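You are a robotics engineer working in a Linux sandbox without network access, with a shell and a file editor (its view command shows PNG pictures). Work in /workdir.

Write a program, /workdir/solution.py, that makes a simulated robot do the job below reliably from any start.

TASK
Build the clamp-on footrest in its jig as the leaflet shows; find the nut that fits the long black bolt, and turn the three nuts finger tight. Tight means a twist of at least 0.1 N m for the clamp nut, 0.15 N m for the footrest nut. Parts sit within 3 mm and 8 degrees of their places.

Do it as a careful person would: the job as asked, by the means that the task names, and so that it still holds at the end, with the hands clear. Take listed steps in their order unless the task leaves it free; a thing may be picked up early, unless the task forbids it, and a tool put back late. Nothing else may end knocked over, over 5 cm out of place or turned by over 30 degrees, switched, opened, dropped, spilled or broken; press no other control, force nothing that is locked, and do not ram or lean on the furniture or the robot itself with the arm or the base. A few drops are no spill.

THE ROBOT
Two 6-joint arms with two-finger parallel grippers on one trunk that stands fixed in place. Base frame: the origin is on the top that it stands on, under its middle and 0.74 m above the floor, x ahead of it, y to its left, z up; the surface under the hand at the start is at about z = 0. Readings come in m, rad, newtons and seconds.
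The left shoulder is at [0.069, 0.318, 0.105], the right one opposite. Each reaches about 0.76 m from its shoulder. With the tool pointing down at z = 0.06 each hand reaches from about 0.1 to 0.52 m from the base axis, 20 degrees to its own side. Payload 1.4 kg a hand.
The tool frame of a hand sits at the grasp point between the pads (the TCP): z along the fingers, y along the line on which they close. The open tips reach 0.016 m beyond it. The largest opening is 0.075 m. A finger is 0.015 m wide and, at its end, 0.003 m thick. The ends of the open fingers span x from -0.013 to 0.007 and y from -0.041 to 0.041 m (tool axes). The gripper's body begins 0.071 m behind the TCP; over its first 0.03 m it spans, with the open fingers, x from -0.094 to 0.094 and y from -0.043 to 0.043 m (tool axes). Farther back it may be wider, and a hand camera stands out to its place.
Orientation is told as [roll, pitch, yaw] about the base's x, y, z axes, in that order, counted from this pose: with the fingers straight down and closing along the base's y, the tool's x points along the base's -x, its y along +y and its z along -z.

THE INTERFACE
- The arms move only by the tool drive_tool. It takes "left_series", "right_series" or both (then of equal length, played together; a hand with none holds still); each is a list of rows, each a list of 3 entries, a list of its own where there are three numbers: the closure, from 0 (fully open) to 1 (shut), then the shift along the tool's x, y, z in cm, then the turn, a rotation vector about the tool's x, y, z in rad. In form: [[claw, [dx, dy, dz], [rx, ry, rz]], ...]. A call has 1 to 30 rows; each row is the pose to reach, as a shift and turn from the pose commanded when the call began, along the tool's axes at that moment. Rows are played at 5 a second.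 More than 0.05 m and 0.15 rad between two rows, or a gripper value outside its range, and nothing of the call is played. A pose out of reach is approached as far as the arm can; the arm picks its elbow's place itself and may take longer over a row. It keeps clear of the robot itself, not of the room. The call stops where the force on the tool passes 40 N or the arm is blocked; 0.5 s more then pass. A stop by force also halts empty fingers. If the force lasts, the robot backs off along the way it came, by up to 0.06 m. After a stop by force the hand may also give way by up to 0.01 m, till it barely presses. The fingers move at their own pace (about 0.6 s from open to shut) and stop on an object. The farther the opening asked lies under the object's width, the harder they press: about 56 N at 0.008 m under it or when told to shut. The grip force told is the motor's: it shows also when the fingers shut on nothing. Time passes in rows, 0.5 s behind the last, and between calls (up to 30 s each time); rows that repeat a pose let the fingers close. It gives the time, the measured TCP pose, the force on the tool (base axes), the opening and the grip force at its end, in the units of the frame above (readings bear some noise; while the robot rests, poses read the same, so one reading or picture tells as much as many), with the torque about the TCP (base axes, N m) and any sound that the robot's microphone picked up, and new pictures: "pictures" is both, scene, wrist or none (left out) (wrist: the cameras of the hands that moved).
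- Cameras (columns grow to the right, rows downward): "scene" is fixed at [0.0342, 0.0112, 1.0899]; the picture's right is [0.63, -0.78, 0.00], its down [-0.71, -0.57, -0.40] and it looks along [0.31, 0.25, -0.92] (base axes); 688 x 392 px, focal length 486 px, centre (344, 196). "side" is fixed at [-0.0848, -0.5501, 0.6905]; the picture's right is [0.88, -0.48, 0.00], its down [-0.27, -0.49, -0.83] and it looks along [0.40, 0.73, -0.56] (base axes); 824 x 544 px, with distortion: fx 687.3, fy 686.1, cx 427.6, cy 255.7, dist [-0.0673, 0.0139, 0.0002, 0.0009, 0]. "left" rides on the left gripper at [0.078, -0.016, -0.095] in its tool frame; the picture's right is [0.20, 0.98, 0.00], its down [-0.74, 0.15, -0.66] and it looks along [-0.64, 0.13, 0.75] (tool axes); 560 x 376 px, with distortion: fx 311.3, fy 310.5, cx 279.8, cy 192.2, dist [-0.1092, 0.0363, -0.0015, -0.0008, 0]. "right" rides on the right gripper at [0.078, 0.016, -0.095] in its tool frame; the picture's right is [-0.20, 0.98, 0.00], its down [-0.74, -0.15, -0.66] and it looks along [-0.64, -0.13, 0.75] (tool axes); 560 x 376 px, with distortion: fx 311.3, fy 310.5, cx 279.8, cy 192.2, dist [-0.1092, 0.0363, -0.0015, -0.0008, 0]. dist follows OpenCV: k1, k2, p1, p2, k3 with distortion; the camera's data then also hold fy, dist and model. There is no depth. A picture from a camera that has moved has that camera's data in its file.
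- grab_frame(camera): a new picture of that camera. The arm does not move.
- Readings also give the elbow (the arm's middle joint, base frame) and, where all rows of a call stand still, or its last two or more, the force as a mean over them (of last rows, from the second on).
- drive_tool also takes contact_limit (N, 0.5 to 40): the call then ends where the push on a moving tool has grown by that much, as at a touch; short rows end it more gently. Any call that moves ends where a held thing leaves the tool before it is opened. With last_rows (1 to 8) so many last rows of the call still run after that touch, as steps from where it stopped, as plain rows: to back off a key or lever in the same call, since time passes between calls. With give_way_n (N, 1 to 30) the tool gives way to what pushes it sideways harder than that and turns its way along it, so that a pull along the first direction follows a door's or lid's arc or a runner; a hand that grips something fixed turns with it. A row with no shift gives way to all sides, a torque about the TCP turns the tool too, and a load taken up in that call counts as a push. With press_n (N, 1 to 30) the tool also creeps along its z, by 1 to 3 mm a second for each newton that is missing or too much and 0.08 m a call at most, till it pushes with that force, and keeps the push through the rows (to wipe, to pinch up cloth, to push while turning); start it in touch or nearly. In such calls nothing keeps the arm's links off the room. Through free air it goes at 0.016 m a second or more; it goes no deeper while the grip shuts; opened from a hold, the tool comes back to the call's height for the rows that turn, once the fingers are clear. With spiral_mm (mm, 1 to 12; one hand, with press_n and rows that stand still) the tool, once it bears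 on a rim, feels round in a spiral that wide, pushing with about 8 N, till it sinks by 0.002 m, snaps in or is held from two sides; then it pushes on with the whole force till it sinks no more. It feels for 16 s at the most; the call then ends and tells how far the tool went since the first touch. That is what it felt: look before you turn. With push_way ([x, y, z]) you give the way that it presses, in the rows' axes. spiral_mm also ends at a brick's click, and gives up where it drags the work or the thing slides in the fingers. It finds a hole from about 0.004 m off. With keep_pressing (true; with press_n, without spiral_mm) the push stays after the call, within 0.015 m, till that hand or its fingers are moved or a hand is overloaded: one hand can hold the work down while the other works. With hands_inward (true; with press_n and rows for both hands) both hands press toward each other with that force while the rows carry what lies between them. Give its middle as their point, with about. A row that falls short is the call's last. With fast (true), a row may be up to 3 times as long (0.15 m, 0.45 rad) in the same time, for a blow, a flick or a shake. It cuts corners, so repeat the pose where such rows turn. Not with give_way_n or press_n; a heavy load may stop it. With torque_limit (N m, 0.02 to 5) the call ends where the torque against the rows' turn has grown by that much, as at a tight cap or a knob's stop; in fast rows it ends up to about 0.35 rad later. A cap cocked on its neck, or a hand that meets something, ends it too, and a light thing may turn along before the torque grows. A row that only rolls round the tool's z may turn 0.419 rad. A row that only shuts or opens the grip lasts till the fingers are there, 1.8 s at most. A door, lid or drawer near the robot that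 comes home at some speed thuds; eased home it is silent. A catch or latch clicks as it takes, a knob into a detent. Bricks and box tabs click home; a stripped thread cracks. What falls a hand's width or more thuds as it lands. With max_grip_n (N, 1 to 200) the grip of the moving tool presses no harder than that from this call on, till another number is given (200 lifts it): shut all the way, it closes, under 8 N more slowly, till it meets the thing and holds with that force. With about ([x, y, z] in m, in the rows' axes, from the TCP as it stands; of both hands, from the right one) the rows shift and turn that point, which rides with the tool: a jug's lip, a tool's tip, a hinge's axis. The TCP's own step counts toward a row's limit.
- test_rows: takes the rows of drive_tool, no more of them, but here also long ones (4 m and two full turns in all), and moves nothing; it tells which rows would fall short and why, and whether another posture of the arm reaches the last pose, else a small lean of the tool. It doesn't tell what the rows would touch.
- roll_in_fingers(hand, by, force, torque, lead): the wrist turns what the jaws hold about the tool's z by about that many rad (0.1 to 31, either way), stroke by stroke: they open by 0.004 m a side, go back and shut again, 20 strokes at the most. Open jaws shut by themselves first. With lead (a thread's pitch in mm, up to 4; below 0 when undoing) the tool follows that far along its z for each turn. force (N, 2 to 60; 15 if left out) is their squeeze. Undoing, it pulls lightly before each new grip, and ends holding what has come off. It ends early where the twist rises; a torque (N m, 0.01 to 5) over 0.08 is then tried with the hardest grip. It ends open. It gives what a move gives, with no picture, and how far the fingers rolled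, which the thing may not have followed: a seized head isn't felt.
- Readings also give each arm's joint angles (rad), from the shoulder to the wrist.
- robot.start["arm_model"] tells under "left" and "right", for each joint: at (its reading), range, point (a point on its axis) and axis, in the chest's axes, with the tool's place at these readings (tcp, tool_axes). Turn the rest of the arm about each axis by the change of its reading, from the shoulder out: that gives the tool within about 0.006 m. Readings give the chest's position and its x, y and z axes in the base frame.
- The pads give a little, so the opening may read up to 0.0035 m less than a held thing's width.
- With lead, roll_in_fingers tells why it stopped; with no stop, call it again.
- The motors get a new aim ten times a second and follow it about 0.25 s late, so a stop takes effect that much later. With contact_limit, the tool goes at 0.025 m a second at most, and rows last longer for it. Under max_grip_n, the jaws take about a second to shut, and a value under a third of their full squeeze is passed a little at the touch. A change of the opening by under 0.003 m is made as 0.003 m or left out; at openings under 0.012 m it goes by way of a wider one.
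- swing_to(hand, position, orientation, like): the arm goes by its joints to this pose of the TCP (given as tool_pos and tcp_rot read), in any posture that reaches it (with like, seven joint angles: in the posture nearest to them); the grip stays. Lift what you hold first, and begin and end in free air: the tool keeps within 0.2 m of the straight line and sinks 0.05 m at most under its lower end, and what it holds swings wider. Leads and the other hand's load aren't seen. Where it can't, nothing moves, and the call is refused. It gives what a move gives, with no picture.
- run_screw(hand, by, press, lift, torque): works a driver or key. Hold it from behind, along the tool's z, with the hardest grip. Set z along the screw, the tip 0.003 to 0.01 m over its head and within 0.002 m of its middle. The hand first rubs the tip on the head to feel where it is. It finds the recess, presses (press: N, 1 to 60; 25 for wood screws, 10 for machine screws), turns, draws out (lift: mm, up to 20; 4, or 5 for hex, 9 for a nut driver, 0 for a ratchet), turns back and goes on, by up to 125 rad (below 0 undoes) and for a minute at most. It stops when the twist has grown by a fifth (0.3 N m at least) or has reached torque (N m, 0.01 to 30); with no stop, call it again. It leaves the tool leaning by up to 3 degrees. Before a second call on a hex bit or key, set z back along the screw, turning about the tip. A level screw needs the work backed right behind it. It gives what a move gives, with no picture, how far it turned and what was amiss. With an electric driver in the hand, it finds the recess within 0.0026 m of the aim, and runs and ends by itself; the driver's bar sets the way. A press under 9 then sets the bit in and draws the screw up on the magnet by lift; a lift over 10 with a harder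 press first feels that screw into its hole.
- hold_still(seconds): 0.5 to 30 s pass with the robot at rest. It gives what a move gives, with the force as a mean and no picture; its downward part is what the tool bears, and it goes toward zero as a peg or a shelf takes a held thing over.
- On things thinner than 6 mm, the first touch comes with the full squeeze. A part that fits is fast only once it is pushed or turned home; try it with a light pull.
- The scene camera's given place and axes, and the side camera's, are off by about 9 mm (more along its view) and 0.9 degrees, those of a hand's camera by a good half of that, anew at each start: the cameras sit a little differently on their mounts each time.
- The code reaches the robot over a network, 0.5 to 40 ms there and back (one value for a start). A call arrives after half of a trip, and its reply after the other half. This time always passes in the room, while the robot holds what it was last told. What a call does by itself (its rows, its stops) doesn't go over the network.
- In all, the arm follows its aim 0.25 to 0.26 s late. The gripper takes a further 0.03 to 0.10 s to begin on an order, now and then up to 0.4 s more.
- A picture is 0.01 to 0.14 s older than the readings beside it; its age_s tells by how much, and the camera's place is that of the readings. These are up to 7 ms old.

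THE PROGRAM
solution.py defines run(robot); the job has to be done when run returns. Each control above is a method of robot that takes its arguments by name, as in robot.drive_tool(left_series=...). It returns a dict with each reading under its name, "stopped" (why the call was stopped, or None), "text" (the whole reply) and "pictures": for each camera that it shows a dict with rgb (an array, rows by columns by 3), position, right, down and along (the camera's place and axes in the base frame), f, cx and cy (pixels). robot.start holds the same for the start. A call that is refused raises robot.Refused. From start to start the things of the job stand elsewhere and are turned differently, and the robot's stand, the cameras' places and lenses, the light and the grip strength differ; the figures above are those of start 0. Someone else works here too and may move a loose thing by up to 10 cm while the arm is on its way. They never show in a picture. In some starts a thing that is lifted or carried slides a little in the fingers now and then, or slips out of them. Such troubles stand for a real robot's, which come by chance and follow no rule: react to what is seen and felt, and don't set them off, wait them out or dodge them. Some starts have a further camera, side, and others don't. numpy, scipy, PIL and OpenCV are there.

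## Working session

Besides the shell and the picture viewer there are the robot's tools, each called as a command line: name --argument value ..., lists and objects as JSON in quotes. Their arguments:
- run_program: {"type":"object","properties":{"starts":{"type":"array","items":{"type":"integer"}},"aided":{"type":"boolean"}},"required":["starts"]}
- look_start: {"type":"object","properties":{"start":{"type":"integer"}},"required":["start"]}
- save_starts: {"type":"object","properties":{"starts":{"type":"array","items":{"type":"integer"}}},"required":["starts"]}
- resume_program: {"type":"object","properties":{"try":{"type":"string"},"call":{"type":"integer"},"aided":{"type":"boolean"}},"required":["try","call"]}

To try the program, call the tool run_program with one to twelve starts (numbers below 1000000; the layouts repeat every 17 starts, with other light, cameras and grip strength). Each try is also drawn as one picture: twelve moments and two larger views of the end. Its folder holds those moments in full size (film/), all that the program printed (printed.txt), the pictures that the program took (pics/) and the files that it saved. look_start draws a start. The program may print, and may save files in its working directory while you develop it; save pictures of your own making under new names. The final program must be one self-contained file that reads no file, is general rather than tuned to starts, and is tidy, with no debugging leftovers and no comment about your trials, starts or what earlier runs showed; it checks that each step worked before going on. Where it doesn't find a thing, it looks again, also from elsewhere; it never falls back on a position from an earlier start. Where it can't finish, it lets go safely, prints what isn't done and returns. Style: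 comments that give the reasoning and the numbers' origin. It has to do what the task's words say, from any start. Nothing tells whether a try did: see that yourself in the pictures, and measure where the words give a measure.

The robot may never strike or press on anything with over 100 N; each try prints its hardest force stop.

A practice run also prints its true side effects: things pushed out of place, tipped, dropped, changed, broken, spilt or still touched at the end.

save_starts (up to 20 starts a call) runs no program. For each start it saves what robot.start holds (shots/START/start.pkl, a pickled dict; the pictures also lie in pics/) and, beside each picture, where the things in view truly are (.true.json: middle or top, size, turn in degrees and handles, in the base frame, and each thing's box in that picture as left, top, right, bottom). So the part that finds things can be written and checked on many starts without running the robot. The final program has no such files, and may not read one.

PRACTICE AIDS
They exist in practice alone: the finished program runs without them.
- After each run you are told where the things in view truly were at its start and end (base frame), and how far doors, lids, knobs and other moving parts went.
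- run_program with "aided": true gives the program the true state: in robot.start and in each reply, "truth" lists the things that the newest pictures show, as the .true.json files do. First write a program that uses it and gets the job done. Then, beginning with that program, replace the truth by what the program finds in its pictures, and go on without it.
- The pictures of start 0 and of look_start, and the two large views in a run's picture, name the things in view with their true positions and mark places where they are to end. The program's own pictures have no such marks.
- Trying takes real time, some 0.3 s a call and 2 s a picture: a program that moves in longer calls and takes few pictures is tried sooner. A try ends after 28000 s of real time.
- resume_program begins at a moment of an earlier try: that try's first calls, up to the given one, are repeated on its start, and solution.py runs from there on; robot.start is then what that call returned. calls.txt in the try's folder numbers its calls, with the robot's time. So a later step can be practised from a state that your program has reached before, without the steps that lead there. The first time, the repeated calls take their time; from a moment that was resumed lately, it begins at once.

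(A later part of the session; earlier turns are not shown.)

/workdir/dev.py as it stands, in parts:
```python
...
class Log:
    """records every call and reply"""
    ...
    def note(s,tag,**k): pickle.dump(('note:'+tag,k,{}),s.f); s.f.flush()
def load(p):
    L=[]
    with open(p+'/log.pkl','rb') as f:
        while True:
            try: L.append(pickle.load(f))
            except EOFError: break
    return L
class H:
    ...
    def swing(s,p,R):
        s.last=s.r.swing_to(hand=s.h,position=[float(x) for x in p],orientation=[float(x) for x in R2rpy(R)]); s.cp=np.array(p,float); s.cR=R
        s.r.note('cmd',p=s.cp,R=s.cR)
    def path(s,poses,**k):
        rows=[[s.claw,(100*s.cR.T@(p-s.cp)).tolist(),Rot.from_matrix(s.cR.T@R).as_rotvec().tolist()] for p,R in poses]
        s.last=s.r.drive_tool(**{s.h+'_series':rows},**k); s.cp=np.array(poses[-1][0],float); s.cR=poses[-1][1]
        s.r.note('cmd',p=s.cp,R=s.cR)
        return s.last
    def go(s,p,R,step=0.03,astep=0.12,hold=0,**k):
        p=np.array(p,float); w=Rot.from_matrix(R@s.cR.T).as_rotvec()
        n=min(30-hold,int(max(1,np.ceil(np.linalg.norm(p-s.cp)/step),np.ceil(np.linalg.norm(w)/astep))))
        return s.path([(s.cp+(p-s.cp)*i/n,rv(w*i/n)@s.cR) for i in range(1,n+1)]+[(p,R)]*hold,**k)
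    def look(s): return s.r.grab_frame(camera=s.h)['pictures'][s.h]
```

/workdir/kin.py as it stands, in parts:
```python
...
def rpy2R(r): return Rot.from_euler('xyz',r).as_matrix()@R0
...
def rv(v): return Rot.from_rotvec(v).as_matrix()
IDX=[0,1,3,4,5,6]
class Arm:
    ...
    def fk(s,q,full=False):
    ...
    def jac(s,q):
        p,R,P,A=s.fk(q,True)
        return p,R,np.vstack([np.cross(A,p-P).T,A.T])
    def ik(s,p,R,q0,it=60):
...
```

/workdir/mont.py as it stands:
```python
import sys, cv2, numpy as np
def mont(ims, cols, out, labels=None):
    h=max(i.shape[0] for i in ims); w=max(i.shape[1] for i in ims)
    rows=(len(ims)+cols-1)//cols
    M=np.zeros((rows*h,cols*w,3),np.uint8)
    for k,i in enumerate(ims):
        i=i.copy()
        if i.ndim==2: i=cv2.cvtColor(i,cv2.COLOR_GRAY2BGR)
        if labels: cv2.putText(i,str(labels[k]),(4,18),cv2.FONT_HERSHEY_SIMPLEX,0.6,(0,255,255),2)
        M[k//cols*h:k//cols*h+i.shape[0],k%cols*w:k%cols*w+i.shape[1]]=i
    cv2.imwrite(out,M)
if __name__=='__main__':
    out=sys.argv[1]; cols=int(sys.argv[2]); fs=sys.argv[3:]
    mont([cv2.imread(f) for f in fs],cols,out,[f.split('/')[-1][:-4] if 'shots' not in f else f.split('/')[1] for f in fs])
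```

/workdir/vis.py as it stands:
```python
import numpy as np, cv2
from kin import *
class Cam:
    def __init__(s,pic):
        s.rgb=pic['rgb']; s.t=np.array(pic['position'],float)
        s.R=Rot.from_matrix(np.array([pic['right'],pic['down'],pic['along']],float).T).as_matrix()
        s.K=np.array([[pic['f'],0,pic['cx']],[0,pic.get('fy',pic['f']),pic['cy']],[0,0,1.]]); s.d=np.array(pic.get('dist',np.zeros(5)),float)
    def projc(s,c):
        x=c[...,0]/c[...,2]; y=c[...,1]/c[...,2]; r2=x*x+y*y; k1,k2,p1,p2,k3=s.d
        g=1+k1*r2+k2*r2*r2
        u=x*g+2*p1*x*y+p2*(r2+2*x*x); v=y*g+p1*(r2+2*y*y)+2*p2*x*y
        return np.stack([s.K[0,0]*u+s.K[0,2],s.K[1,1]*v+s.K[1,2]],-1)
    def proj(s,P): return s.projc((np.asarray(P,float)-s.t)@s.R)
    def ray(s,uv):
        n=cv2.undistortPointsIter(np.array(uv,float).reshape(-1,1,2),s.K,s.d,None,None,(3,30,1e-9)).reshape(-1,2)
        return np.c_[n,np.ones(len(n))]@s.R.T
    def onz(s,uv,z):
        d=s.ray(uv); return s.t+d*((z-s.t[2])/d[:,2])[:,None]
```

View /workdir/v/a.png

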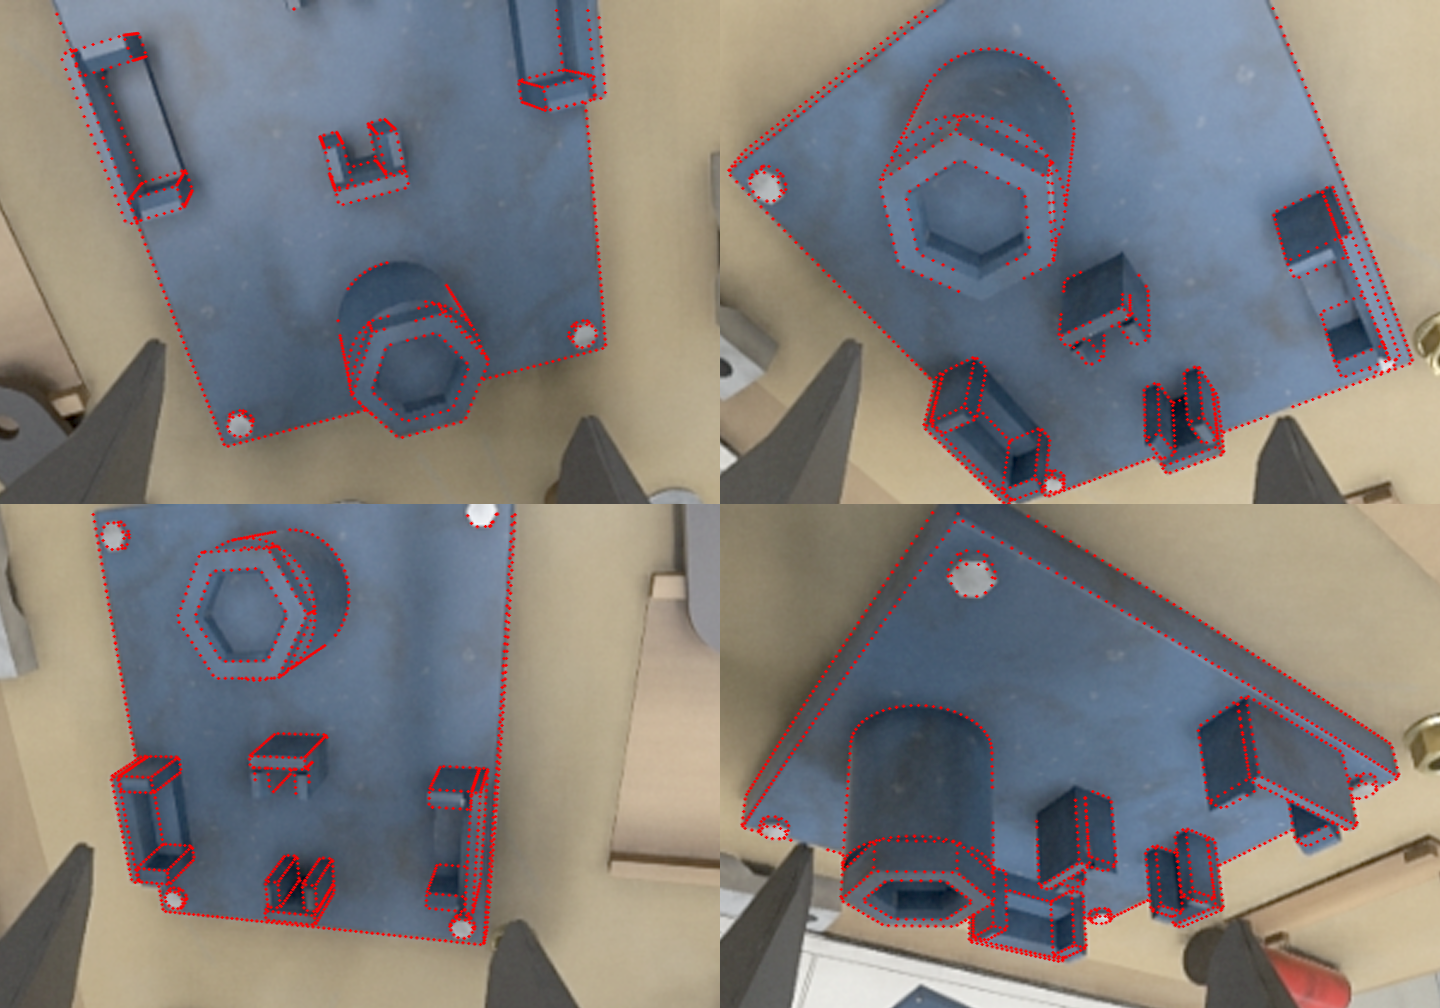

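```bash
cd /workdir; cat > kinfit.py <<'E'
from dev import *
from edge import *
from scipy.optimize import least_squares
np.set_printoptions(precision=1,suppress=True,linewidth=200)
V,_=pickle.load(open('v/jigviews.pkl','rb')); G,poses=pickle.load(open('v/jigposes.pkl','rb'))
L=load('runs/003_start2'); a=Arm(L[0][2],'left')
Q=[];TR=[];CT=[]
for c,last in V:
    p=np.array(last['left_tool_pos']);R=rpy2R(last['left_tcp_rot']); q=np.array(last['left_joint angles'])[IDX]
    q,_,_=a.ik(p,R,q); Q.append(q); CT.append(np.r_[R.T@(c.t-p),Rot.from_matrix(R.T@c.R).as_rotvec()])
Q=np.array(Q); CT=np.array(CT); print(CT.mean(0)*1000,CT.std(0)*1000); ct=CT.mean(0)
def grav(q):
    p,R,P,A=a.fk(q,True); g=np.array([0,0,-9.81])
    com=[(P[1]+P[2])/2,(P[2]+P[3])/2,P[4],P[5],p+R@np.array([-0.03,0,-0.08])]; m=[1.47,0.98,0.47,0.4,0.7]; first=[1,2,3,4,5]
    return np.array([sum(A[j]@np.cross(c-P[j],mm*g) for c,mm,f in zip(com,m,first) if f>=j) for j in range(6)])
TG=np.array([grav(q) for q in Q])
def model(x,i,mode):
    dq=x[:6].copy(); 
    if mode>=1: dq=dq+x[16:22]*TG[i]
    p,R=a.fk(Q[i]+dq); tc=p+R@(ct[:3]+x[6:9]); Rc=R@rv(x[9:12])@rv(ct[3:])
    Rj=rv([0,0,x[14]]); return Rj.T@Rc,Rj.T@(tc-[x[12],x[13],0])*(1+x[15])
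def res(x,mode):
    r=[]
    for i,(R,t) in enumerate(poses):
        Rm,tm=model(x,i,mode); r+=list((t-tm)/0.001)+list(Rot.from_matrix(R@Rm.T).as_rotvec()/0.005)
    return np.r_[r,x[:6]/0.05,x[6:9]/0.003,x[9:12]/0.006,x[16:22]/0.05,x[15]/0.02]
for mode in(0,1):
    x0=np.zeros(22); x0[12:14]=[0.34,0.13]
    s=least_squares(res,x0,args=(mode,),x_scale=0.01); x=s.x
    r=s.fun[:6*len(V)].reshape(-1,6); print(mode,'rms',r.std(0)); print('off',x[:6]*1000,'cam',x[6:12]*1000,'jig',x[12:16]*1000,'comp',x[16:]*1000)
for i,(R,t) in enumerate(poses):
    Rj=rv([0,0,x[14]]); Rc=Rj@R; tc=Rj@t/(1+x[15])+[x[12],x[13],0]; Rt=Rc@rv(ct[3:]).T@rv(x[9:12]).T; p=tc-Rt@(ct[:3]+x[6:9])
    q,_,_=a.ik(p,Rt,Q[i]); print(i,Q[i],np.round((q-Q[i])*1000).astype(int),TG[i],np.sign(Q[i]-Q[i-1]).astype(int))
E
python3 kinfit.py
```

```text
[  78.4  -16.3  -95.1 -599.7 -487.5 1302. ] [0.3 0.5 0.2 1.3 1.4 1. ]
0 rms [1.3 1.2 1.4 2.2 2.4 2.6]
off [  0.  -12.6   9.5 -85.2  60.1  94.2] cam [ 0.2 -2.3  1.2  5.8 -1.5 -0.2] jig [367.1 138.9  10.5 -40.8] comp [0. 0. 0. 0. 0. 0.]
1 rms [1.3 1.3 1.3 2.  2.  2.5]
off [ -0.  -10.   55.9 -87.2  59.3  93.1] cam [ 0.1 -2.3  3.   5.3  0.5 -0.2] jig [366.3 139.3   9.8 -38.1] comp [  0.   -1.2  -8.6  19.1  44.2 -96.4]
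0 [ 0.8  0.3  1.5  1.4  1.7 -1.3] [  0 -12   8 -85  58 124] [ 0.   7.7  5.1  0.  -0.2 -0. ] [ 1 -1  1  1  1 -1]
1 [ 0.3  0.2  1.5  1.4  1.3 -1.6] [  2 -18  10 -89  76 106] [ 0.   7.2  5.2  0.1  0.1 -0. ] [-1 -1  1  1 -1 -1]
2 [ 0.4 -0.2  2.   1.1  1.3 -1.3] [ -6 -12   2 -64  51  77] [0.  3.9 5.7 0.6 0.1 0. ] [ 1 -1  1 -1  1  1]
3 [ 0.6  0.2  1.6  1.3  1.5 -1. ] [  -4  -28   19 -101   48   82] [ 0.   6.7  5.4  0.3 -0.1  0. ] [ 1  1 -1  1  1  1]
4 [ 0.6 -0.2  1.9  1.2  1.5 -0.7] [  6  -6   2 -75  61  82] [ 0.   3.6  5.7  0.6 -0.   0. ] [-1 -1  1 -1 -1  1]
5 [ 0.7  0.1  1.8  1.2  1.7 -0.5] [ -4 -31  15 -79  50  84] [ 0.   6.1  5.4  0.3 -0.1  0. ] [ 1  1 -1 -1  1  1]
6 [ 0.7  0.1  1.8  1.2  1.7 -0.5] [  0 -18   8 -78  59  93] [ 0.   6.1  5.4  0.3 -0.2  0. ] [ 1 -1  1 -1  1  1]
7 [ 0.8 -0.   1.7  1.4  1.8 -0.3] [  2 -13   6 -94  58  92] [ 0.   5.   5.4  0.4 -0.2  0. ] [ 1 -1 -1  1  1  1]
8 [ 0.4  0.1  1.4  1.5  1.4 -0.2] [  8 -29  18 -94  81  98] [ 0.   6.4  5.1  0.2  0.1 -0. ] [-1  1 -1  1 -1  1]
9 [ 0.5 -0.   1.6  1.4  1.5 -0.1] [ -2  -9   0 -70  55  76] [ 0.   5.1  5.3  0.3  0.1 -0. ] [ 1 -1  1 -1  1  1]
10 [ 0.4  0.4  1.4  1.4  1.4 -0. ] [  1 -30  20 -88  68  93] [ 0.   8.4  5.  -0.1  0.1 -0. ] [-1  1 -1 -1 -1  1]
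11 [0.8 0.2 1.5 1.4 1.7 0.3] [ -6 -10   4 -87  36  78] [ 0.   6.7  5.2  0.2 -0.1  0. ] [ 1 -1  1  1  1  1]
12 [ 0.4 -0.1  1.9  1.1  1.4  0.2] [ -1 -20   7 -64  74 102] [ 0.   4.5  5.7  0.6  0.1 -0. ] [-1 -1  1 -1 -1 -1]
13 [0.6 0.  1.8 1.1 1.7 0.4] [ -5 -22   9 -81  43  85] [ 0.   5.9  5.6  0.5 -0.   0. ] [ 1  1 -1 -1  1  1]
14 [ 0.6 -0.4  2.2  0.9  1.6  0.6] [  2 -21   2 -64  67  91] [ 0.   2.6  6.   0.9  0.  -0. ] [-1 -1  1 -1 -1  1]
15 [0.6 0.4 1.4 1.4 1.6 0.7] [   2  -30   25 -117   58   93] [0.  8.5 5.1 0.  0.  0. ] [ 1  1 -1  1  1  1]
16 [0.8 0.3 1.7 1.2 2.1 1.1] [ -3 -11   2 -67  43  81] [ 0.   7.3  5.1  0.1 -0.3  0. ] [ 1 -1  1 -1  1  1]
17 [0.9 0.2 1.7 1.3 2.1 1.3] [ -3 -11  12 -88  61  82] [ 0.   6.8  5.2  0.1 -0.3  0. ] [ 1 -1 -1  1  1  1]
18 [0.3 0.2 1.8 1.1 1.3 0.8] [ -4 -18  10 -80  73 102] [ 0.   6.8  5.3  0.2  0.3 -0. ] [-1 -1  1 -1 -1 -1]
19 [0.9 0.1 1.6 1.4 1.8 1.4] [  -9  -18   10 -101   31   68] [ 0.   6.   5.4  0.3 -0.1 -0. ] [ 1 -1 -1  1  1  1]
20 [0.5 0.3 1.6 1.3 1.6 1.2] [ -1 -20  14 -84  70 100] [0.  7.6 5.2 0.1 0.1 0. ] [-1  1  1 -1 -1 -1]
21 [0.9 0.1 1.7 1.3 1.9 1.6] [ -5  -7  11 -87  41  68] [ 0.   6.1  5.4  0.3 -0.1 -0. ] [ 1 -1  1  1  1  1]
22 [0.7 0.  1.9 1.1 1.9 1.5] [ 10 -21   3 -56  70 116] [ 0.   5.7  5.5  0.4 -0.1 -0. ] [-1 -1  1 -1 -1 -1]
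23 [0.2 0.1 1.6 1.4 1.3 1.1] [   4  -27   21 -104   84  113] [ 0.   6.1  5.4  0.3  0.3 -0. ] [-1  1 -1  1 -1 -1]
24 [ 0.5 -0.1  1.7  1.3  1.4  1.4] [-16  -9   3 -74  31  54] [ 0.   4.8  5.5  0.6  0.2 -0. ] [ 1 -1  1 -1  1  1]
25 [0.3 0.3 1.6 1.3 1.4 1.3] [  2 -27  16 -84  69 107] [0.  7.3 5.1 0.  0.2 0. ] [-1  1 -1 -1 -1 -1]
26 [0.3 0.4 1.4 1.5 1.3 1.3] [   5  -34   30 -111   73  100] [ 0.   8.2  5.  -0.1  0.3  0. ] [-1  1 -1  1 -1 -1]
27 [0.7 0.1 1.6 1.3 1.7 1.7] [ -4 -14   5 -75  45  81] [ 0.   6.5  5.4  0.3 -0.  -0. ] [ 1 -1  1 -1  1  1]
28 [ 0.4 -0.2  2.   1.1  1.5  1.6] [ 12  -5  -7 -57  92 111] [ 0.   4.2  5.8  0.7  0.2 -0. ] [-1 -1  1 -1 -1 -1]
29 [ 0.4 -0.2  1.8  1.2  1.4  1.6] [  1 -17  15 -96  70  99] [ 0.   4.1  5.7  0.7  0.2 -0. ] [-1 -1 -1  1 -1 -1]
30 [0.6 0.4 1.5 1.3 1.6 0.1] [ -4 -18  10 -82  57 119] [ 0.   8.2  5.2  0.1  0.  -0. ] [ 1  1 -1  1  1 -1]
31 [0.6 0.4 1.4 1.3 1.6 0.1] [  2 -20  14 -85  60 101] [ 0.   8.4  5.2  0.1  0.  -0. ] [-1  1 -1  1  1 -1]
32 [0.6 0.4 1.5 1.3 1.6 0.1] [ -3 -13   5 -79  62  98] [ 0.   8.2  5.2  0.1  0.  -0. ] [ 1 -1  1 -1  1  1]
33 [0.6 0.4 1.5 1.3 1.6 0.1] [  4 -17   9 -82  60  99] [ 0.   8.2  5.2  0.1  0.  -0. ] [-1  1 -1  1  1 -1]
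34 [0.6 0.4 1.4 1.3 1.6 0.1] [ -4 -20  15 -85  61  97] [ 0.   8.4  5.2  0.1  0.  -0. ] [ 1  1 -1  1 -1  1]
35 [0.6 0.4 1.4 1.4 1.6 0.1] [  3 -18  15 -86  61  99] [ 0.   8.3  5.2  0.1  0.  -0. ] [-1  1 -1  1  1 -1]
36 [0.6 0.4 1.5 1.3 1.6 0.1] [  2 -16   9 -80  61  99] [ 0.   8.3  5.2  0.1  0.  -0. ] [-1 -1  1 -1  1 -1]
```

```bash
cd /workdir; cat > kinfit.py <<'E'
from dev import *
from edge import *
from scipy.optimize import least_squares
np.set_printoptions(precision=1,suppress=True,linewidth=200)
V,_=pickle.load(open('v/jigviews.pkl','rb')); G,poses=pickle.load(open('v/jigposes.pkl','rb'))
sc=72/(G['uy']-G['hy']); print({k:round(float(v*sc),2) for k,v in G.items()})
poses=[(R,t*sc) for R,t in poses]
L=load('runs/003_start2'); a=Arm(L[0][2],'left')
Q=[];E=[];TAU=[];hist=[];HI=[]
for name,k,r in L:
    if 'left_joint angles' in r:
        last=r; q,_,_=a.ik(np.array(last['left_tool_pos']),rpy2R(last['left_tcp_rot']),np.array(last['left_joint angles'])[IDX]); q=(q+np.array(last['left_joint angles'])[IDX])/2; hist.append(q)
    if name=='note:cmd': qc,_,_=a.ik(k['p'],k['R'],q)
    if name=='grab_frame': Q.append(q); E.append(qc-q); TAU.append(a.jac(q)[2].T@np.r_[last['left_force'],last['left_moment']]); HI.append(len(hist)-1)
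Q,E,TAU=[np.array(z)[:37] for z in(Q,E,TAU)]; hist=np.array(hist)
ct=np.array([78.4,-16.3,-95.1,-599.7,-487.5,1302.])/1000
def grav(q):
    p,R,P,A=a.fk(q,True); g=np.array([0,0,-9.81])
    com=[(P[1]+P[2])/2,(P[2]+P[3])/2,P[4],P[5],p+R@np.array([-0.03,0,-0.08])]; m=[1.47,0.98,0.47,0.4,0.7]; first=[1,2,3,4,5]
    return np.array([sum(A[j]@np.cross(c-P[j],mm*g) for c,mm,f in zip(com,m,first) if f>=j) for j in range(6)])
TG=np.array([grav(q) for q in Q])
def play(w):
    s=np.zeros(6); S=[s]
    for d in np.diff(hist,axis=0): s=np.clip(s+d/w,-1,1); S.append(s)
    return np.array(S)[HI[:37]]
REG={'play.01':play(0.01),'play.003':play(0.003),'play.02':play(0.02),'play.05':play(0.05),'err':E*50,'tau':TAU,'grav':TG,'sin':np.sin(Q),'cos':np.cos(Q)}
def model(x,i,mode):
    dq=x[:6].copy()
    for j,m in enumerate(mode): dq=dq+x[16+6*j:22+6*j]*REG[m][i]
    p,R=a.fk(Q[i]+dq); tc=p+R@(ct[:3]+x[6:9]); Rc=R@rv(x[9:12])@rv(ct[3:])
    Rj=rv([0,0,x[14]]); return Rj.T@Rc,Rj.T@(tc-[x[12],x[13],0])*(1+x[15])
def res(x,mode):
    r=[]
    for i,(R,t) in enumerate(poses):
        Rm,tm=model(x,i,mode); r+=list((t-tm)/0.001)+list(Rot.from_matrix(R@Rm.T).as_rotvec()/0.005)
    return np.r_[r,x[:6]/0.1,x[6:9]/0.005,x[9:12]/0.01,x[16:]/0.05,x[15]/0.01]
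for mode in([],['play.003'],['play.01'],['play.02'],['play.05'],['err'],['tau'],['play.01','err'],['play.01','grav'],['play.01','sin']):
    x0=np.zeros(16+6*len(mode)); x0[12:14]=[0.36,0.13]
    s=least_squares(res,x0,args=(mode,),x_scale=0.01); x=s.x
    r=s.fun[:6*len(V)].reshape(-1,6); print(mode,'rms',np.round(r.std(0)*10)); print('   off',x[:6]*1000,'cam',x[6:12]*1000,'jig',x[12:16]*1000,'comp',x[16:]*1000)
E
python3 kinfit.py
```

```text
{'a': 63.67, 'b': 72.15, 'h': 11.11, 'sa': 55.96, 'sb': 64.5, 'sr': 4.29, 'sh': 14.42, 'hy': -44.54, 'pr': 17.9, 'ph': 45.8, 'hr': 17.99, 'hz': 53.3, 'hir': 12.86, 'hfr': 11.42, 'hfz': 45.68, 'uy': 27.46, 'cb1': 60.93, 'cb0': 58.39, 'cw': 19.99, 'cz': 33.34, 'ci': 46.07, 'csi': 14.52, 'csz': 32.54, 'fb1': 29.03, 'fb0': 25.4, 'fw': 8.89, 'fz': 35.33, 'fi': 15.5, 'fsi': 4.34, 'fsz': 32.4}
[] rms [13. 13. 14. 22. 24. 26.]
   off [ -0.  -12.1   8.4 -84.5  60.2  95.2] cam [ 0.2 -2.3  0.9  5.9 -1.5  0.1] jig [367.1 138.9  11.2  -5.3] comp []
['play.003'] rms [11. 12. 14. 16. 15. 17.]
   off [  0.   -4.6  -6.7 -81.5  63.   95.6] cam [ 0.6 -2.3  0.8  4.3  2.2  0.1] jig [369.8 137.7  10.4 -11.1] comp [ -3.6  -3.1   0.7  -5.7 -10.9 -10.2]
['play.01'] rms [11. 11. 14. 17. 14. 16.]
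   off [ -0.   -3.5  -9.  -80.4  63.7  96.6] cam [ 0.8 -2.4  0.5  3.9  3.   0.1] jig [370.2 137.7  11.1 -13. ] comp [ -3.9  -2.7   1.4  -5.7 -11.6 -10.7]
['play.02'] rms [11. 11. 13. 17. 14. 16.]
   off [  0.   -3.4 -10.1 -79.1  64.2  95.7] cam [ 0.8 -2.4  0.9  4.   2.8  0.2] jig [370.2 137.6  10.8 -12.5] comp [ -3.9  -2.7   1.7  -5.2 -12.1 -10.8]
['play.05'] rms [11. 11. 12. 19. 14. 16.]
   off [  0.   -3.4 -12.3 -75.4  63.9  95.2] cam [ 0.9 -2.5  1.6  5.   1.9  0.2] jig [370.1 137.6  10.8 -12.7] comp [ -2.9  -2.2   1.9  -5.6 -11.4  -9.5]
['err'] rms [11. 10. 10.  8.  9.  9.]
   off [ -0.   -7.6  -2.3 -80.9  61.7  95.6] cam [ 1.4 -2.5 -1.5  4.1  0.6  0.2] jig [368.5 137.9   7.8 -19.5] comp [-13.6  -5.8  -3.4  -8.1 -10.8 -10.1]
['tau'] rms [14. 13. 15. 21. 21. 26.]
   off [  0.  -10.9   4.8 -81.9  60.2  96. ] cam [ 0.7 -2.2  0.8  5.2 -1.   0.1] jig [367.4 139.   12.1  -8.5] comp [ -1.6  -4.7   1.5  -7.4   3.8 -13.6]
['play.01', 'err'] rms [ 9. 10. 10.  8.  8.  8.]
   off [  0.   -4.5  -4.2 -82.9  61.8  96.4] cam [ 0.9 -2.6 -1.3  4.7  0.7  0.3] jig [369.5 137.6   9.5 -16.1] comp [ -4.   -2.    1.3   0.1   2.7  -0.4  -6.2  -4.   -4.8  -8.  -13.5 -10.9]
['play.01', 'grav'] rms [11. 11. 13. 17. 13. 16.]
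   off [ -0.   -5.1   7.4 -82.   63.4  96.1] cam [ 0.9 -2.4  0.6  3.9  3.3  0.2] jig [369.7 137.9  10.7 -13. ] comp [ -3.7  -2.6   1.4  -5.2 -10.8 -10.5  -0.   -0.1  -2.7   6.6   8.  -18.5]
['play.01', 'sin'] rms [11. 11. 13. 17. 13. 15.]
   off [  0.   -5.  -43.3 -23.8  72.3  97.7] cam [ 1.  -2.3  1.4  3.8  3.5  0.1] jig [369.2 137.6   9.8 -10.8] comp [ -3.7  -2.4   1.5  -4.5 -11.6 -10.8   2.2  -2.4  35.3 -58.2  -8.7  -4.6]
```

```bash
cd /workdir; cat > solution.py <<'E'
import sys,os,time
sys.path.insert(0,'/workdir')
import numpy as np
from dev import *
def run(robot):
    robot=Log(robot)
    h=H(robot,'left'); g=H(robot,'right')
    h.swing((0.38,0.2,0.2),rpy2R([0,-0.5,-0.3]))
    rng=np.random.default_rng(1)
    camp=np.array([0.078,-0.016,-0.095]); al=np.array([-0.64,0.13,0.75]); dn=np.array([-0.74,0.15,-0.66])
    d=al-0.27*dn; d/=np.linalg.norm(d)
    def views(J,n,dr,zmin,tag):
        poses=[]
        for it in range(3000):
            az=np.arctan2(J[1]-0.3,J[0]-0.06)
            R=rv([0,0,az+rng.uniform(-1.8,1.8)])@rpy2R([rng.uniform(-0.4,0.4),rng.uniform(-0.6,0.3),0])
            p=J-R@d*rng.uniform(*dr)-R@camp
            if p[2]<zmin or p[0]>0.45 or np.hypot(p[0]-0.06,p[1]-0.3)<0.15: continue
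            q,e,er=h.arm.ik(p,R,h.q,20)
            if e>1e-3 or er>1e-3: continue
            poses.append((q[5],p,R))
            if len(poses)==n: break
        poses.sort(key=lambda a:a[0])
        for _,p,R in poses:
            try: h.go(p,R,hold=5)
            except robot.Refused as e: print(e); continue
            robot.note(tag); h.look()
    def up(): 
        az=np.arctan2(h.cp[1]-0.3,h.cp[0]-0.06); h.go(np.r_[0.06+0.33*np.cos(az),0.3+0.33*np.sin(az),0.19],rv([0,0,az])@rpy2R([0,-0.5,0]))
    def over(J):
        up(); az=np.arctan2(J[1]-0.3,J[0]-0.06); h.go(np.r_[0.06+0.33*np.cos(az),0.3+0.33*np.sin(az),0.19],rv([0,0,az])@rpy2R([0,-0.5,0]))
    views(np.array([0.368,0.138,0.02]),20,(0.17,0.3),0.09,'jig')
    for tag,J,dr,z in[('saddle',(0.466,0.082,0.007),(0.13,0.2),0.06),('washer',(0.40,-0.01,0.002),(0.12,0.2),0.035),('nuts',(0.313,-0.02,0.007),(0.12,0.17),0.035),('bracket',(0.231,0.045,0.01),(0.13,0.2),0.04),
                      ('brass',(0.165,-0.003,0.006),(0.11,0.14),0.03),('rubber',(0.177,0.221,0.05),(0.13,0.2),0.125),('ubolt',(0.233,0.285,0.04),(0.13,0.2),0.125),('bolt',(0.251,0.389,0.05),(0.16,0.22),0.125),('tube',(0.416,0.323,0.014),(0.13,0.2),0.05)]:
        over(J); views(np.array(J),5,dr,z,tag)
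    over((0.3,0,0))
    # the right camera looks at the left gripper
    T=np.array([0.29,0.03,0.12])
    Rg=rv([0,0,1.2])@rpy2R([0,-1.15,0]); cr=camp*[1,-1,1]; dr_=d*[1,-1,1]
    g.swing(T+[0,0,0.06]-Rg@dr_*0.36-Rg@cr,Rg)
    for yaw,c in[(-1.8,0),(-0.3,0),(-0.3,1),(0.5,1),(1.1,1),(1.1,0)]:
        h.claw=c; h.go(T,rpy2R([0,0,yaw]),hold=5); robot.note('grip'); g.look(); robot.grab_frame(camera='side')
E
```

```text
(no output)
```

run_program --starts '[2]'

```text
start 2: the program ran to its end; ended at 218 s after 160 calls; force stops 0; side effects: none; picture: runs/004_start2/film.png
truly, at the start (base frame, m): clamp u-bolt middle [0.233, 0.285, 0.033], turned -90.0 degrees; long black footrest bolt middle [0.251, 0.389, 0.053], turned -72.0 degrees; crash bar tube middle [0.416, 0.323, 0.014], turned -4.0 degrees; clamp saddle middle [0.466, 0.082, 0.007], turned -88.0 degrees; footrest bracket middle [0.231, 0.045, 0.009], turned -79.0 degrees; footrest rubber middle [0.177, 0.221, 0.036], turned -83.0 degrees; footrest washer middle [0.435, -0.028, 0.002], turned -62.0 degrees; clamp nut middle [0.274, 0.21, 0.006], turned 7.0 degrees; clamp nut middle [0.165, -0.003, 0.006], turned 143.0 degrees; footrest nut middle [0.434, -0.106, 0.007], turned 32.0 degrees; large bezel middle [0.343, -0.285, 0.007], turned -90.0 degrees; small bezel middle [0.338, -0.203, 0.007], turned -90.0 degrees; speedometer middle [0.25, -0.29, 0.013], turned -90.0 degrees; fuel gauge middle [0.25, -0.211, 0.013], turned -90.0 degrees; warning bulb middle [0.223, -0.366, 0.016], turned -90.0 degrees; warning bulb middle [0.223, -0.408, 0.016], turned -90.0 degrees
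truly, at the end (base frame, m): clamp u-bolt middle [0.233, 0.285, 0.033], turned -90.0 degrees; long black footrest bolt middle [0.251, 0.389, 0.053], turned -72.0 degrees; crash bar tube middle [0.416, 0.323, 0.014], turned -4.0 degrees; clamp saddle middle [0.466, 0.082, 0.007], turned -88.0 degrees; footrest bracket middle [0.231, 0.045, 0.009], turned -79.0 degrees; footrest rubber middle [0.177, 0.221, 0.036], turned -83.0 degrees; footrest washer middle [0.435, -0.028, 0.002], turned -62.0 degrees; clamp nut middle [0.274, 0.21, 0.006], turned 7.0 degrees; clamp nut middle [0.165, -0.003, 0.006], turned 143.0 degrees; footrest nut middle [0.434, -0.106, 0.007], turned 32.0 degrees; fuel gauge middle [0.25, -0.211, 0.013], turned -90.0 degrees; speedometer middle [0.25, -0.29, 0.013], turned -90.0 degrees; undersize nut middle [0.313, -0.055, 0.007], turned -70.0 degrees; oversize nut middle [0.313, 0.005, 0.008], turned -50.0 degrees; small bezel middle [0.338, -0.203, 0.007], turned -90.0 degrees; warning bulb middle [0.223, -0.366, 0.016], turned -90.0 degrees
```

```bash
cd /workdir; R=$(ls -d runs/* | tail -1); python3 - <<E
from dev import *
import cv2
from mont import mont
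L=load('$R'); ims=[]
for n,k,r in L:
    if n=='grab_frame' and k['camera']=='right': ims.append(r['pictures']['right']['rgb'][::-1,::-1,::-1].copy())
ims=[np.clip(255*(i/255.)**0.6,0,255).astype(np.uint8) for i in ims]
mont(ims,3,'v/a.png')
E
```

```text
(no output)
```

View /workdir/v/a.png

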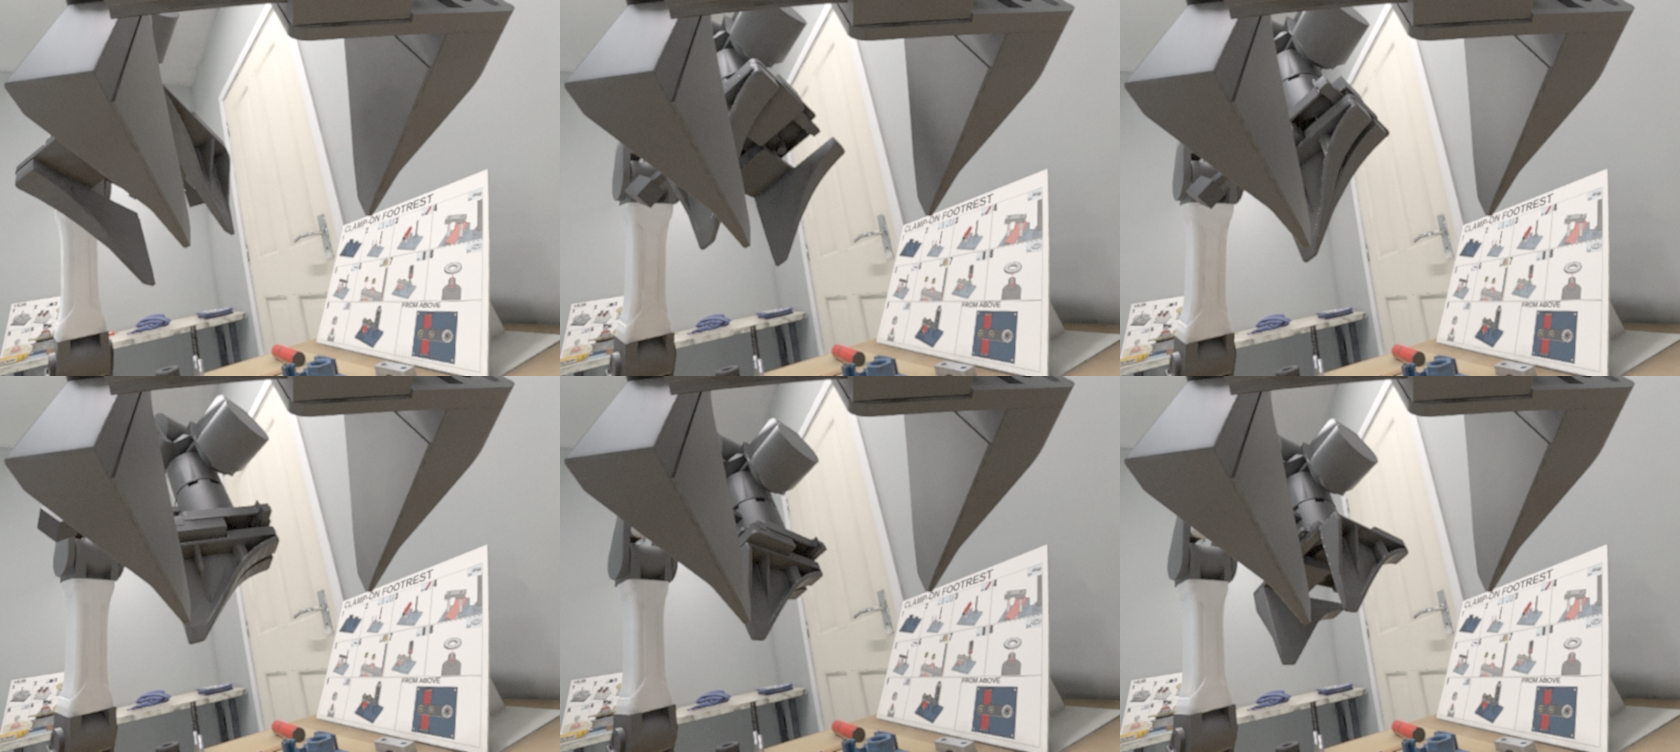

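```bash
cd /workdir; cat > t.py <<'E'
from dev import *
import cv2
from mont import mont
L=load('runs/004_start2'); ims=[]; cnt={}
for n,k,r in L:
    if n.startswith('note:') and n!='note:cmd': tag=n[5:]
    if n=='grab_frame' and k['camera']=='left' and tag!='jig':
        cnt[tag]=cnt.get(tag,0)+1
        if cnt[tag] in(1,4): ims.append(r['pictures']['left']['rgb'][:250,110:450,::-1].copy())
ims=[np.clip(255*(i/255.)**0.7,0,255).astype(np.uint8) for i in ims]
mont(ims,5,'v/a.png')
E
python3 t.py
```

```text
(no output)
```

View /workdir/v/a.png

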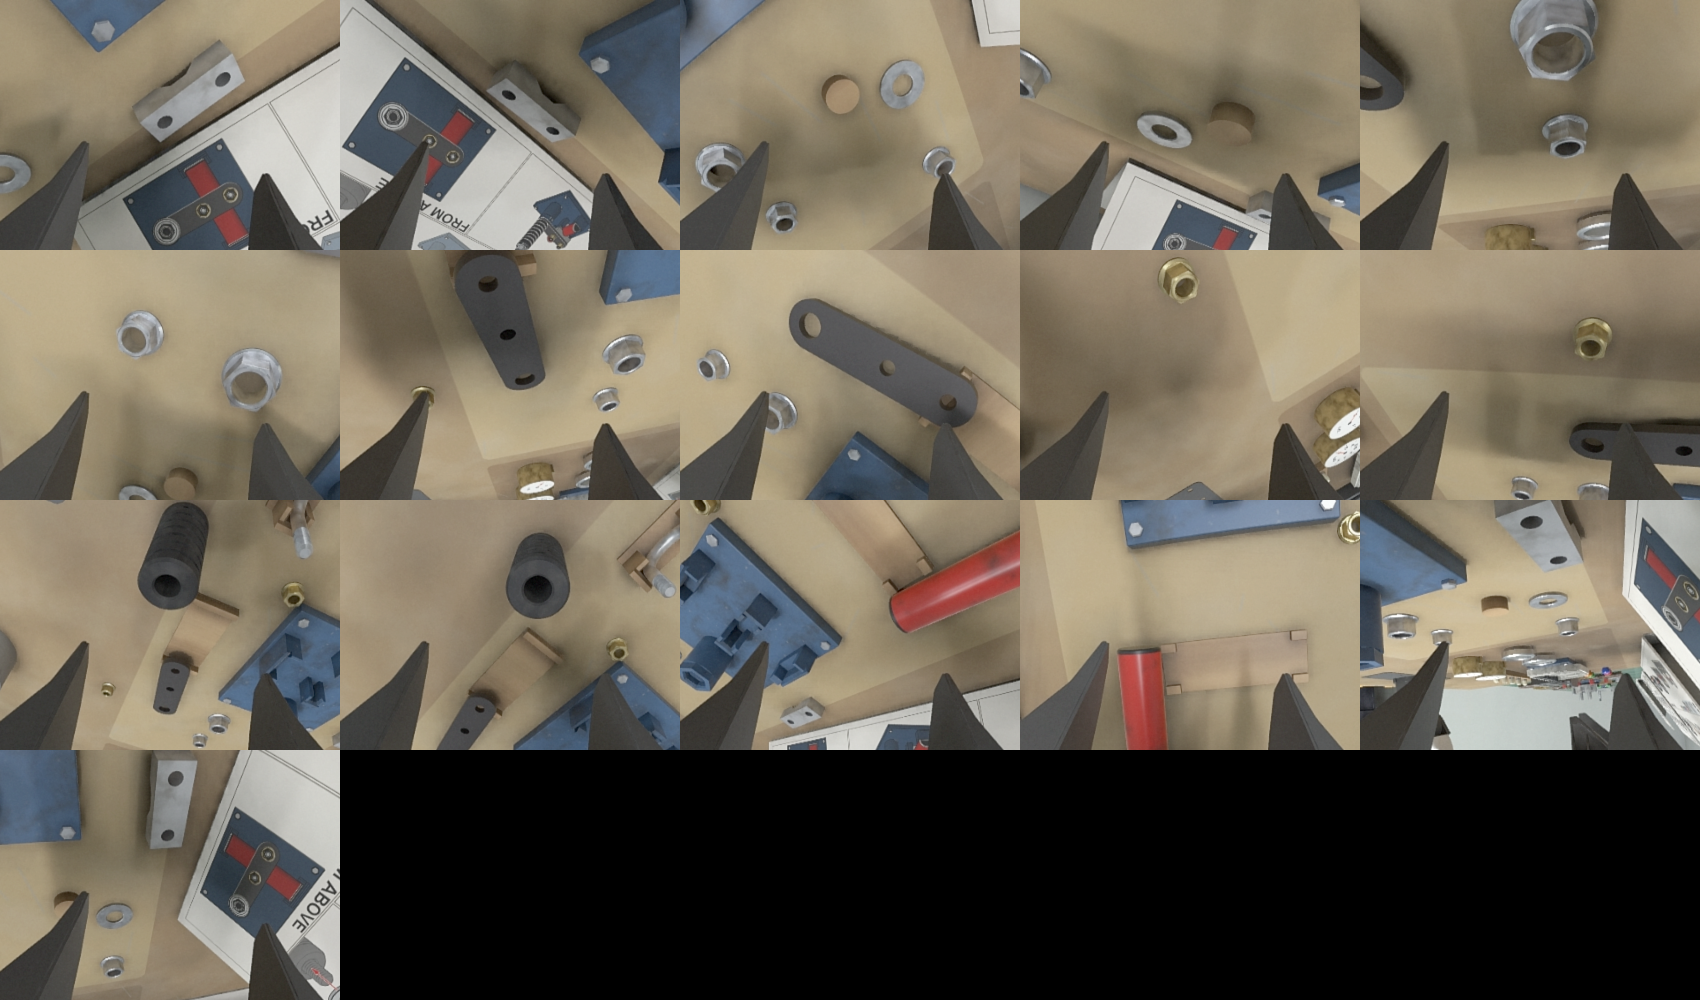

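```bash
cd /workdir; cat > t.py <<'E'
from dev import *
np.set_printoptions(precision=3,suppress=True,linewidth=200)
L=load('runs/004_start2'); prev=None
for n,k,r in L:
    if 'left_tool_pos' in r: last=r; kk=k
    if n=='note:cmd' and kk.get('hand')!='right':
        e=np.array(last['left_tool_pos'])-k['p']; er=Rot.from_matrix(rpy2R(last['left_tcp_rot'])@k['R'].T).as_rotvec()
        extra={a:b for a,b in last.items() if not a.startswith(('left_','right_','chest','_','text','pic','time','left joints')) and b is not None}
        if extra or 108<last['_n']<128: print(last['_n'],k['p'],e,er,np.array(last['left_joint angles']),extra)
E
python3 t.py
```

```text
92 [ 0.144 -0.009  0.032] [0.004 0.    0.03 ] [-0.071  0.106  0.215] [ 1.475  0.005  0.     2.124  0.661  1.714 -0.913] {'left hand out of reach, approached as far as the arm can': "row 11 (row 11: the arm would meet the robot's body; short by 0.013 m and 0.105 rad)"}
104 [0.197 0.236 0.127] [-0.005 -0.003  0.016] [-0.093  0.029  0.452] [ 0.356 -0.353  0.     2.032  1.518  1.23  -1.152] {'left hand out of reach, approached as far as the arm can': 'row 11 (row 11: joint 4 at its end (1 is at the shoulder); short by 0.016 m and 0.122 rad)'}
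108 [0.183 0.205 0.128] [-0.     0.003  0.013] [-0.224  0.062  0.279] [ 0.733 -0.218  0.     1.967  1.525  1.459 -0.841] {'left hand out of reach, approached as far as the arm can': 'row 3 (row 3: joint 4 at its end (1 is at the shoulder); short by 0.005 m and 0.087 rad)'}
110 [0.194 0.211 0.125] [-0.008  0.     0.013] [-0.342  0.024 -0.869] [ 0.625 -0.14   0.     1.939  1.531  1.442 -0.559] {'left hand out of reach, approached as far as the arm can': 'row 4 (row 4: joint 4 at its end (1 is at the shoulder); short by 0.002 m and 0.052 rad)'}
112 [0.185 0.2   0.126] [-0.011  0.008  0.019] [-0.352  0.02  -0.838] [ 0.717 -0.278  0.     1.988  1.473  1.525 -0.3  ] {}
114 [0.318 0.094 0.19 ] [-0.126 -0.022  0.058] [-0.316  0.043 -0.815] [ 0.754 -0.288  0.     1.679  1.237  0.967 -0.531] {}
115 [0.389 0.271 0.19 ] [-0.025 -0.148  0.012] [-0.354  0.036 -0.859] [ 0.302  0.106  0.     1.487  1.155  0.967 -0.443] {}
116 [0.389 0.271 0.19 ] [-0.024 -0.149  0.014] [-0.352  0.033 -0.847] [ 0.302  0.106  0.     1.482  1.154  0.972 -0.433] {}
117 [0.359 0.439 0.19 ] [ 0.108 -0.194 -0.04 ] [-0.359  0.025 -0.858] [-0.031  0.408  0.     1.276  1.14   1.077 -0.293] {}
118 [0.241 0.397 0.153] [ 0.144 -0.11  -0.034] [-0.371 -0.08  -0.658] [-0.035  0.426  0.     1.34   1.525  1.199 -1.091] {'left hand out of reach, approached as far as the arm can': 'row 7 (row 7: joint 4 at its end (1 is at the shoulder); short by 0.008 m and 0.07 rad)'}
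120 [0.255 0.397 0.127] [ 0.129 -0.126 -0.027] [-0.366 -0.063 -0.68 ] [ 0.     0.525  0.     1.302  1.534  1.203 -0.838] {}
122 [0.255 0.391 0.126] [ 0.132 -0.129 -0.031] [-0.382 -0.056 -0.685] [-0.113  0.552  0.     1.363  1.45   1.206  0.389] {}
124 [0.239 0.393 0.134] [ 0.135 -0.115 -0.035] [-0.364 -0.043 -0.691] [-0.293  0.38   0.     1.67   1.288  1.044  0.822] {}
126 [0.257 0.36  0.136] [ 0.111 -0.116 -0.019] [-0.376 -0.059 -0.679] [-0.054  0.108  0.     1.785  1.176  1.386  1.304] {}
130 [0.416 0.322 0.05 ] [ 0.048 -0.227  0.035] [-0.365 -0.055 -0.589] [ 0.243  0.686  0.     1.173  1.367  0.696 -2.028] {'left hand out of reach, approached as far as the arm can': 'row 14 (row 14: joint 6 at its end (1 is at the shoulder); short by 0.005 m and 0.07 rad)'}
132 [0.409 0.354 0.066] [ 0.065 -0.233  0.022] [-0.335 -0.118 -0.673] [ 0.168  0.817  0.     0.96   1.515  0.641 -1.674] {'left hand out of reach, approached as far as the arm can': 'row 5 (row 5: joint 4 at its end (1 is at the shoulder); short by 0.005 m and 0.052 rad)'}
```

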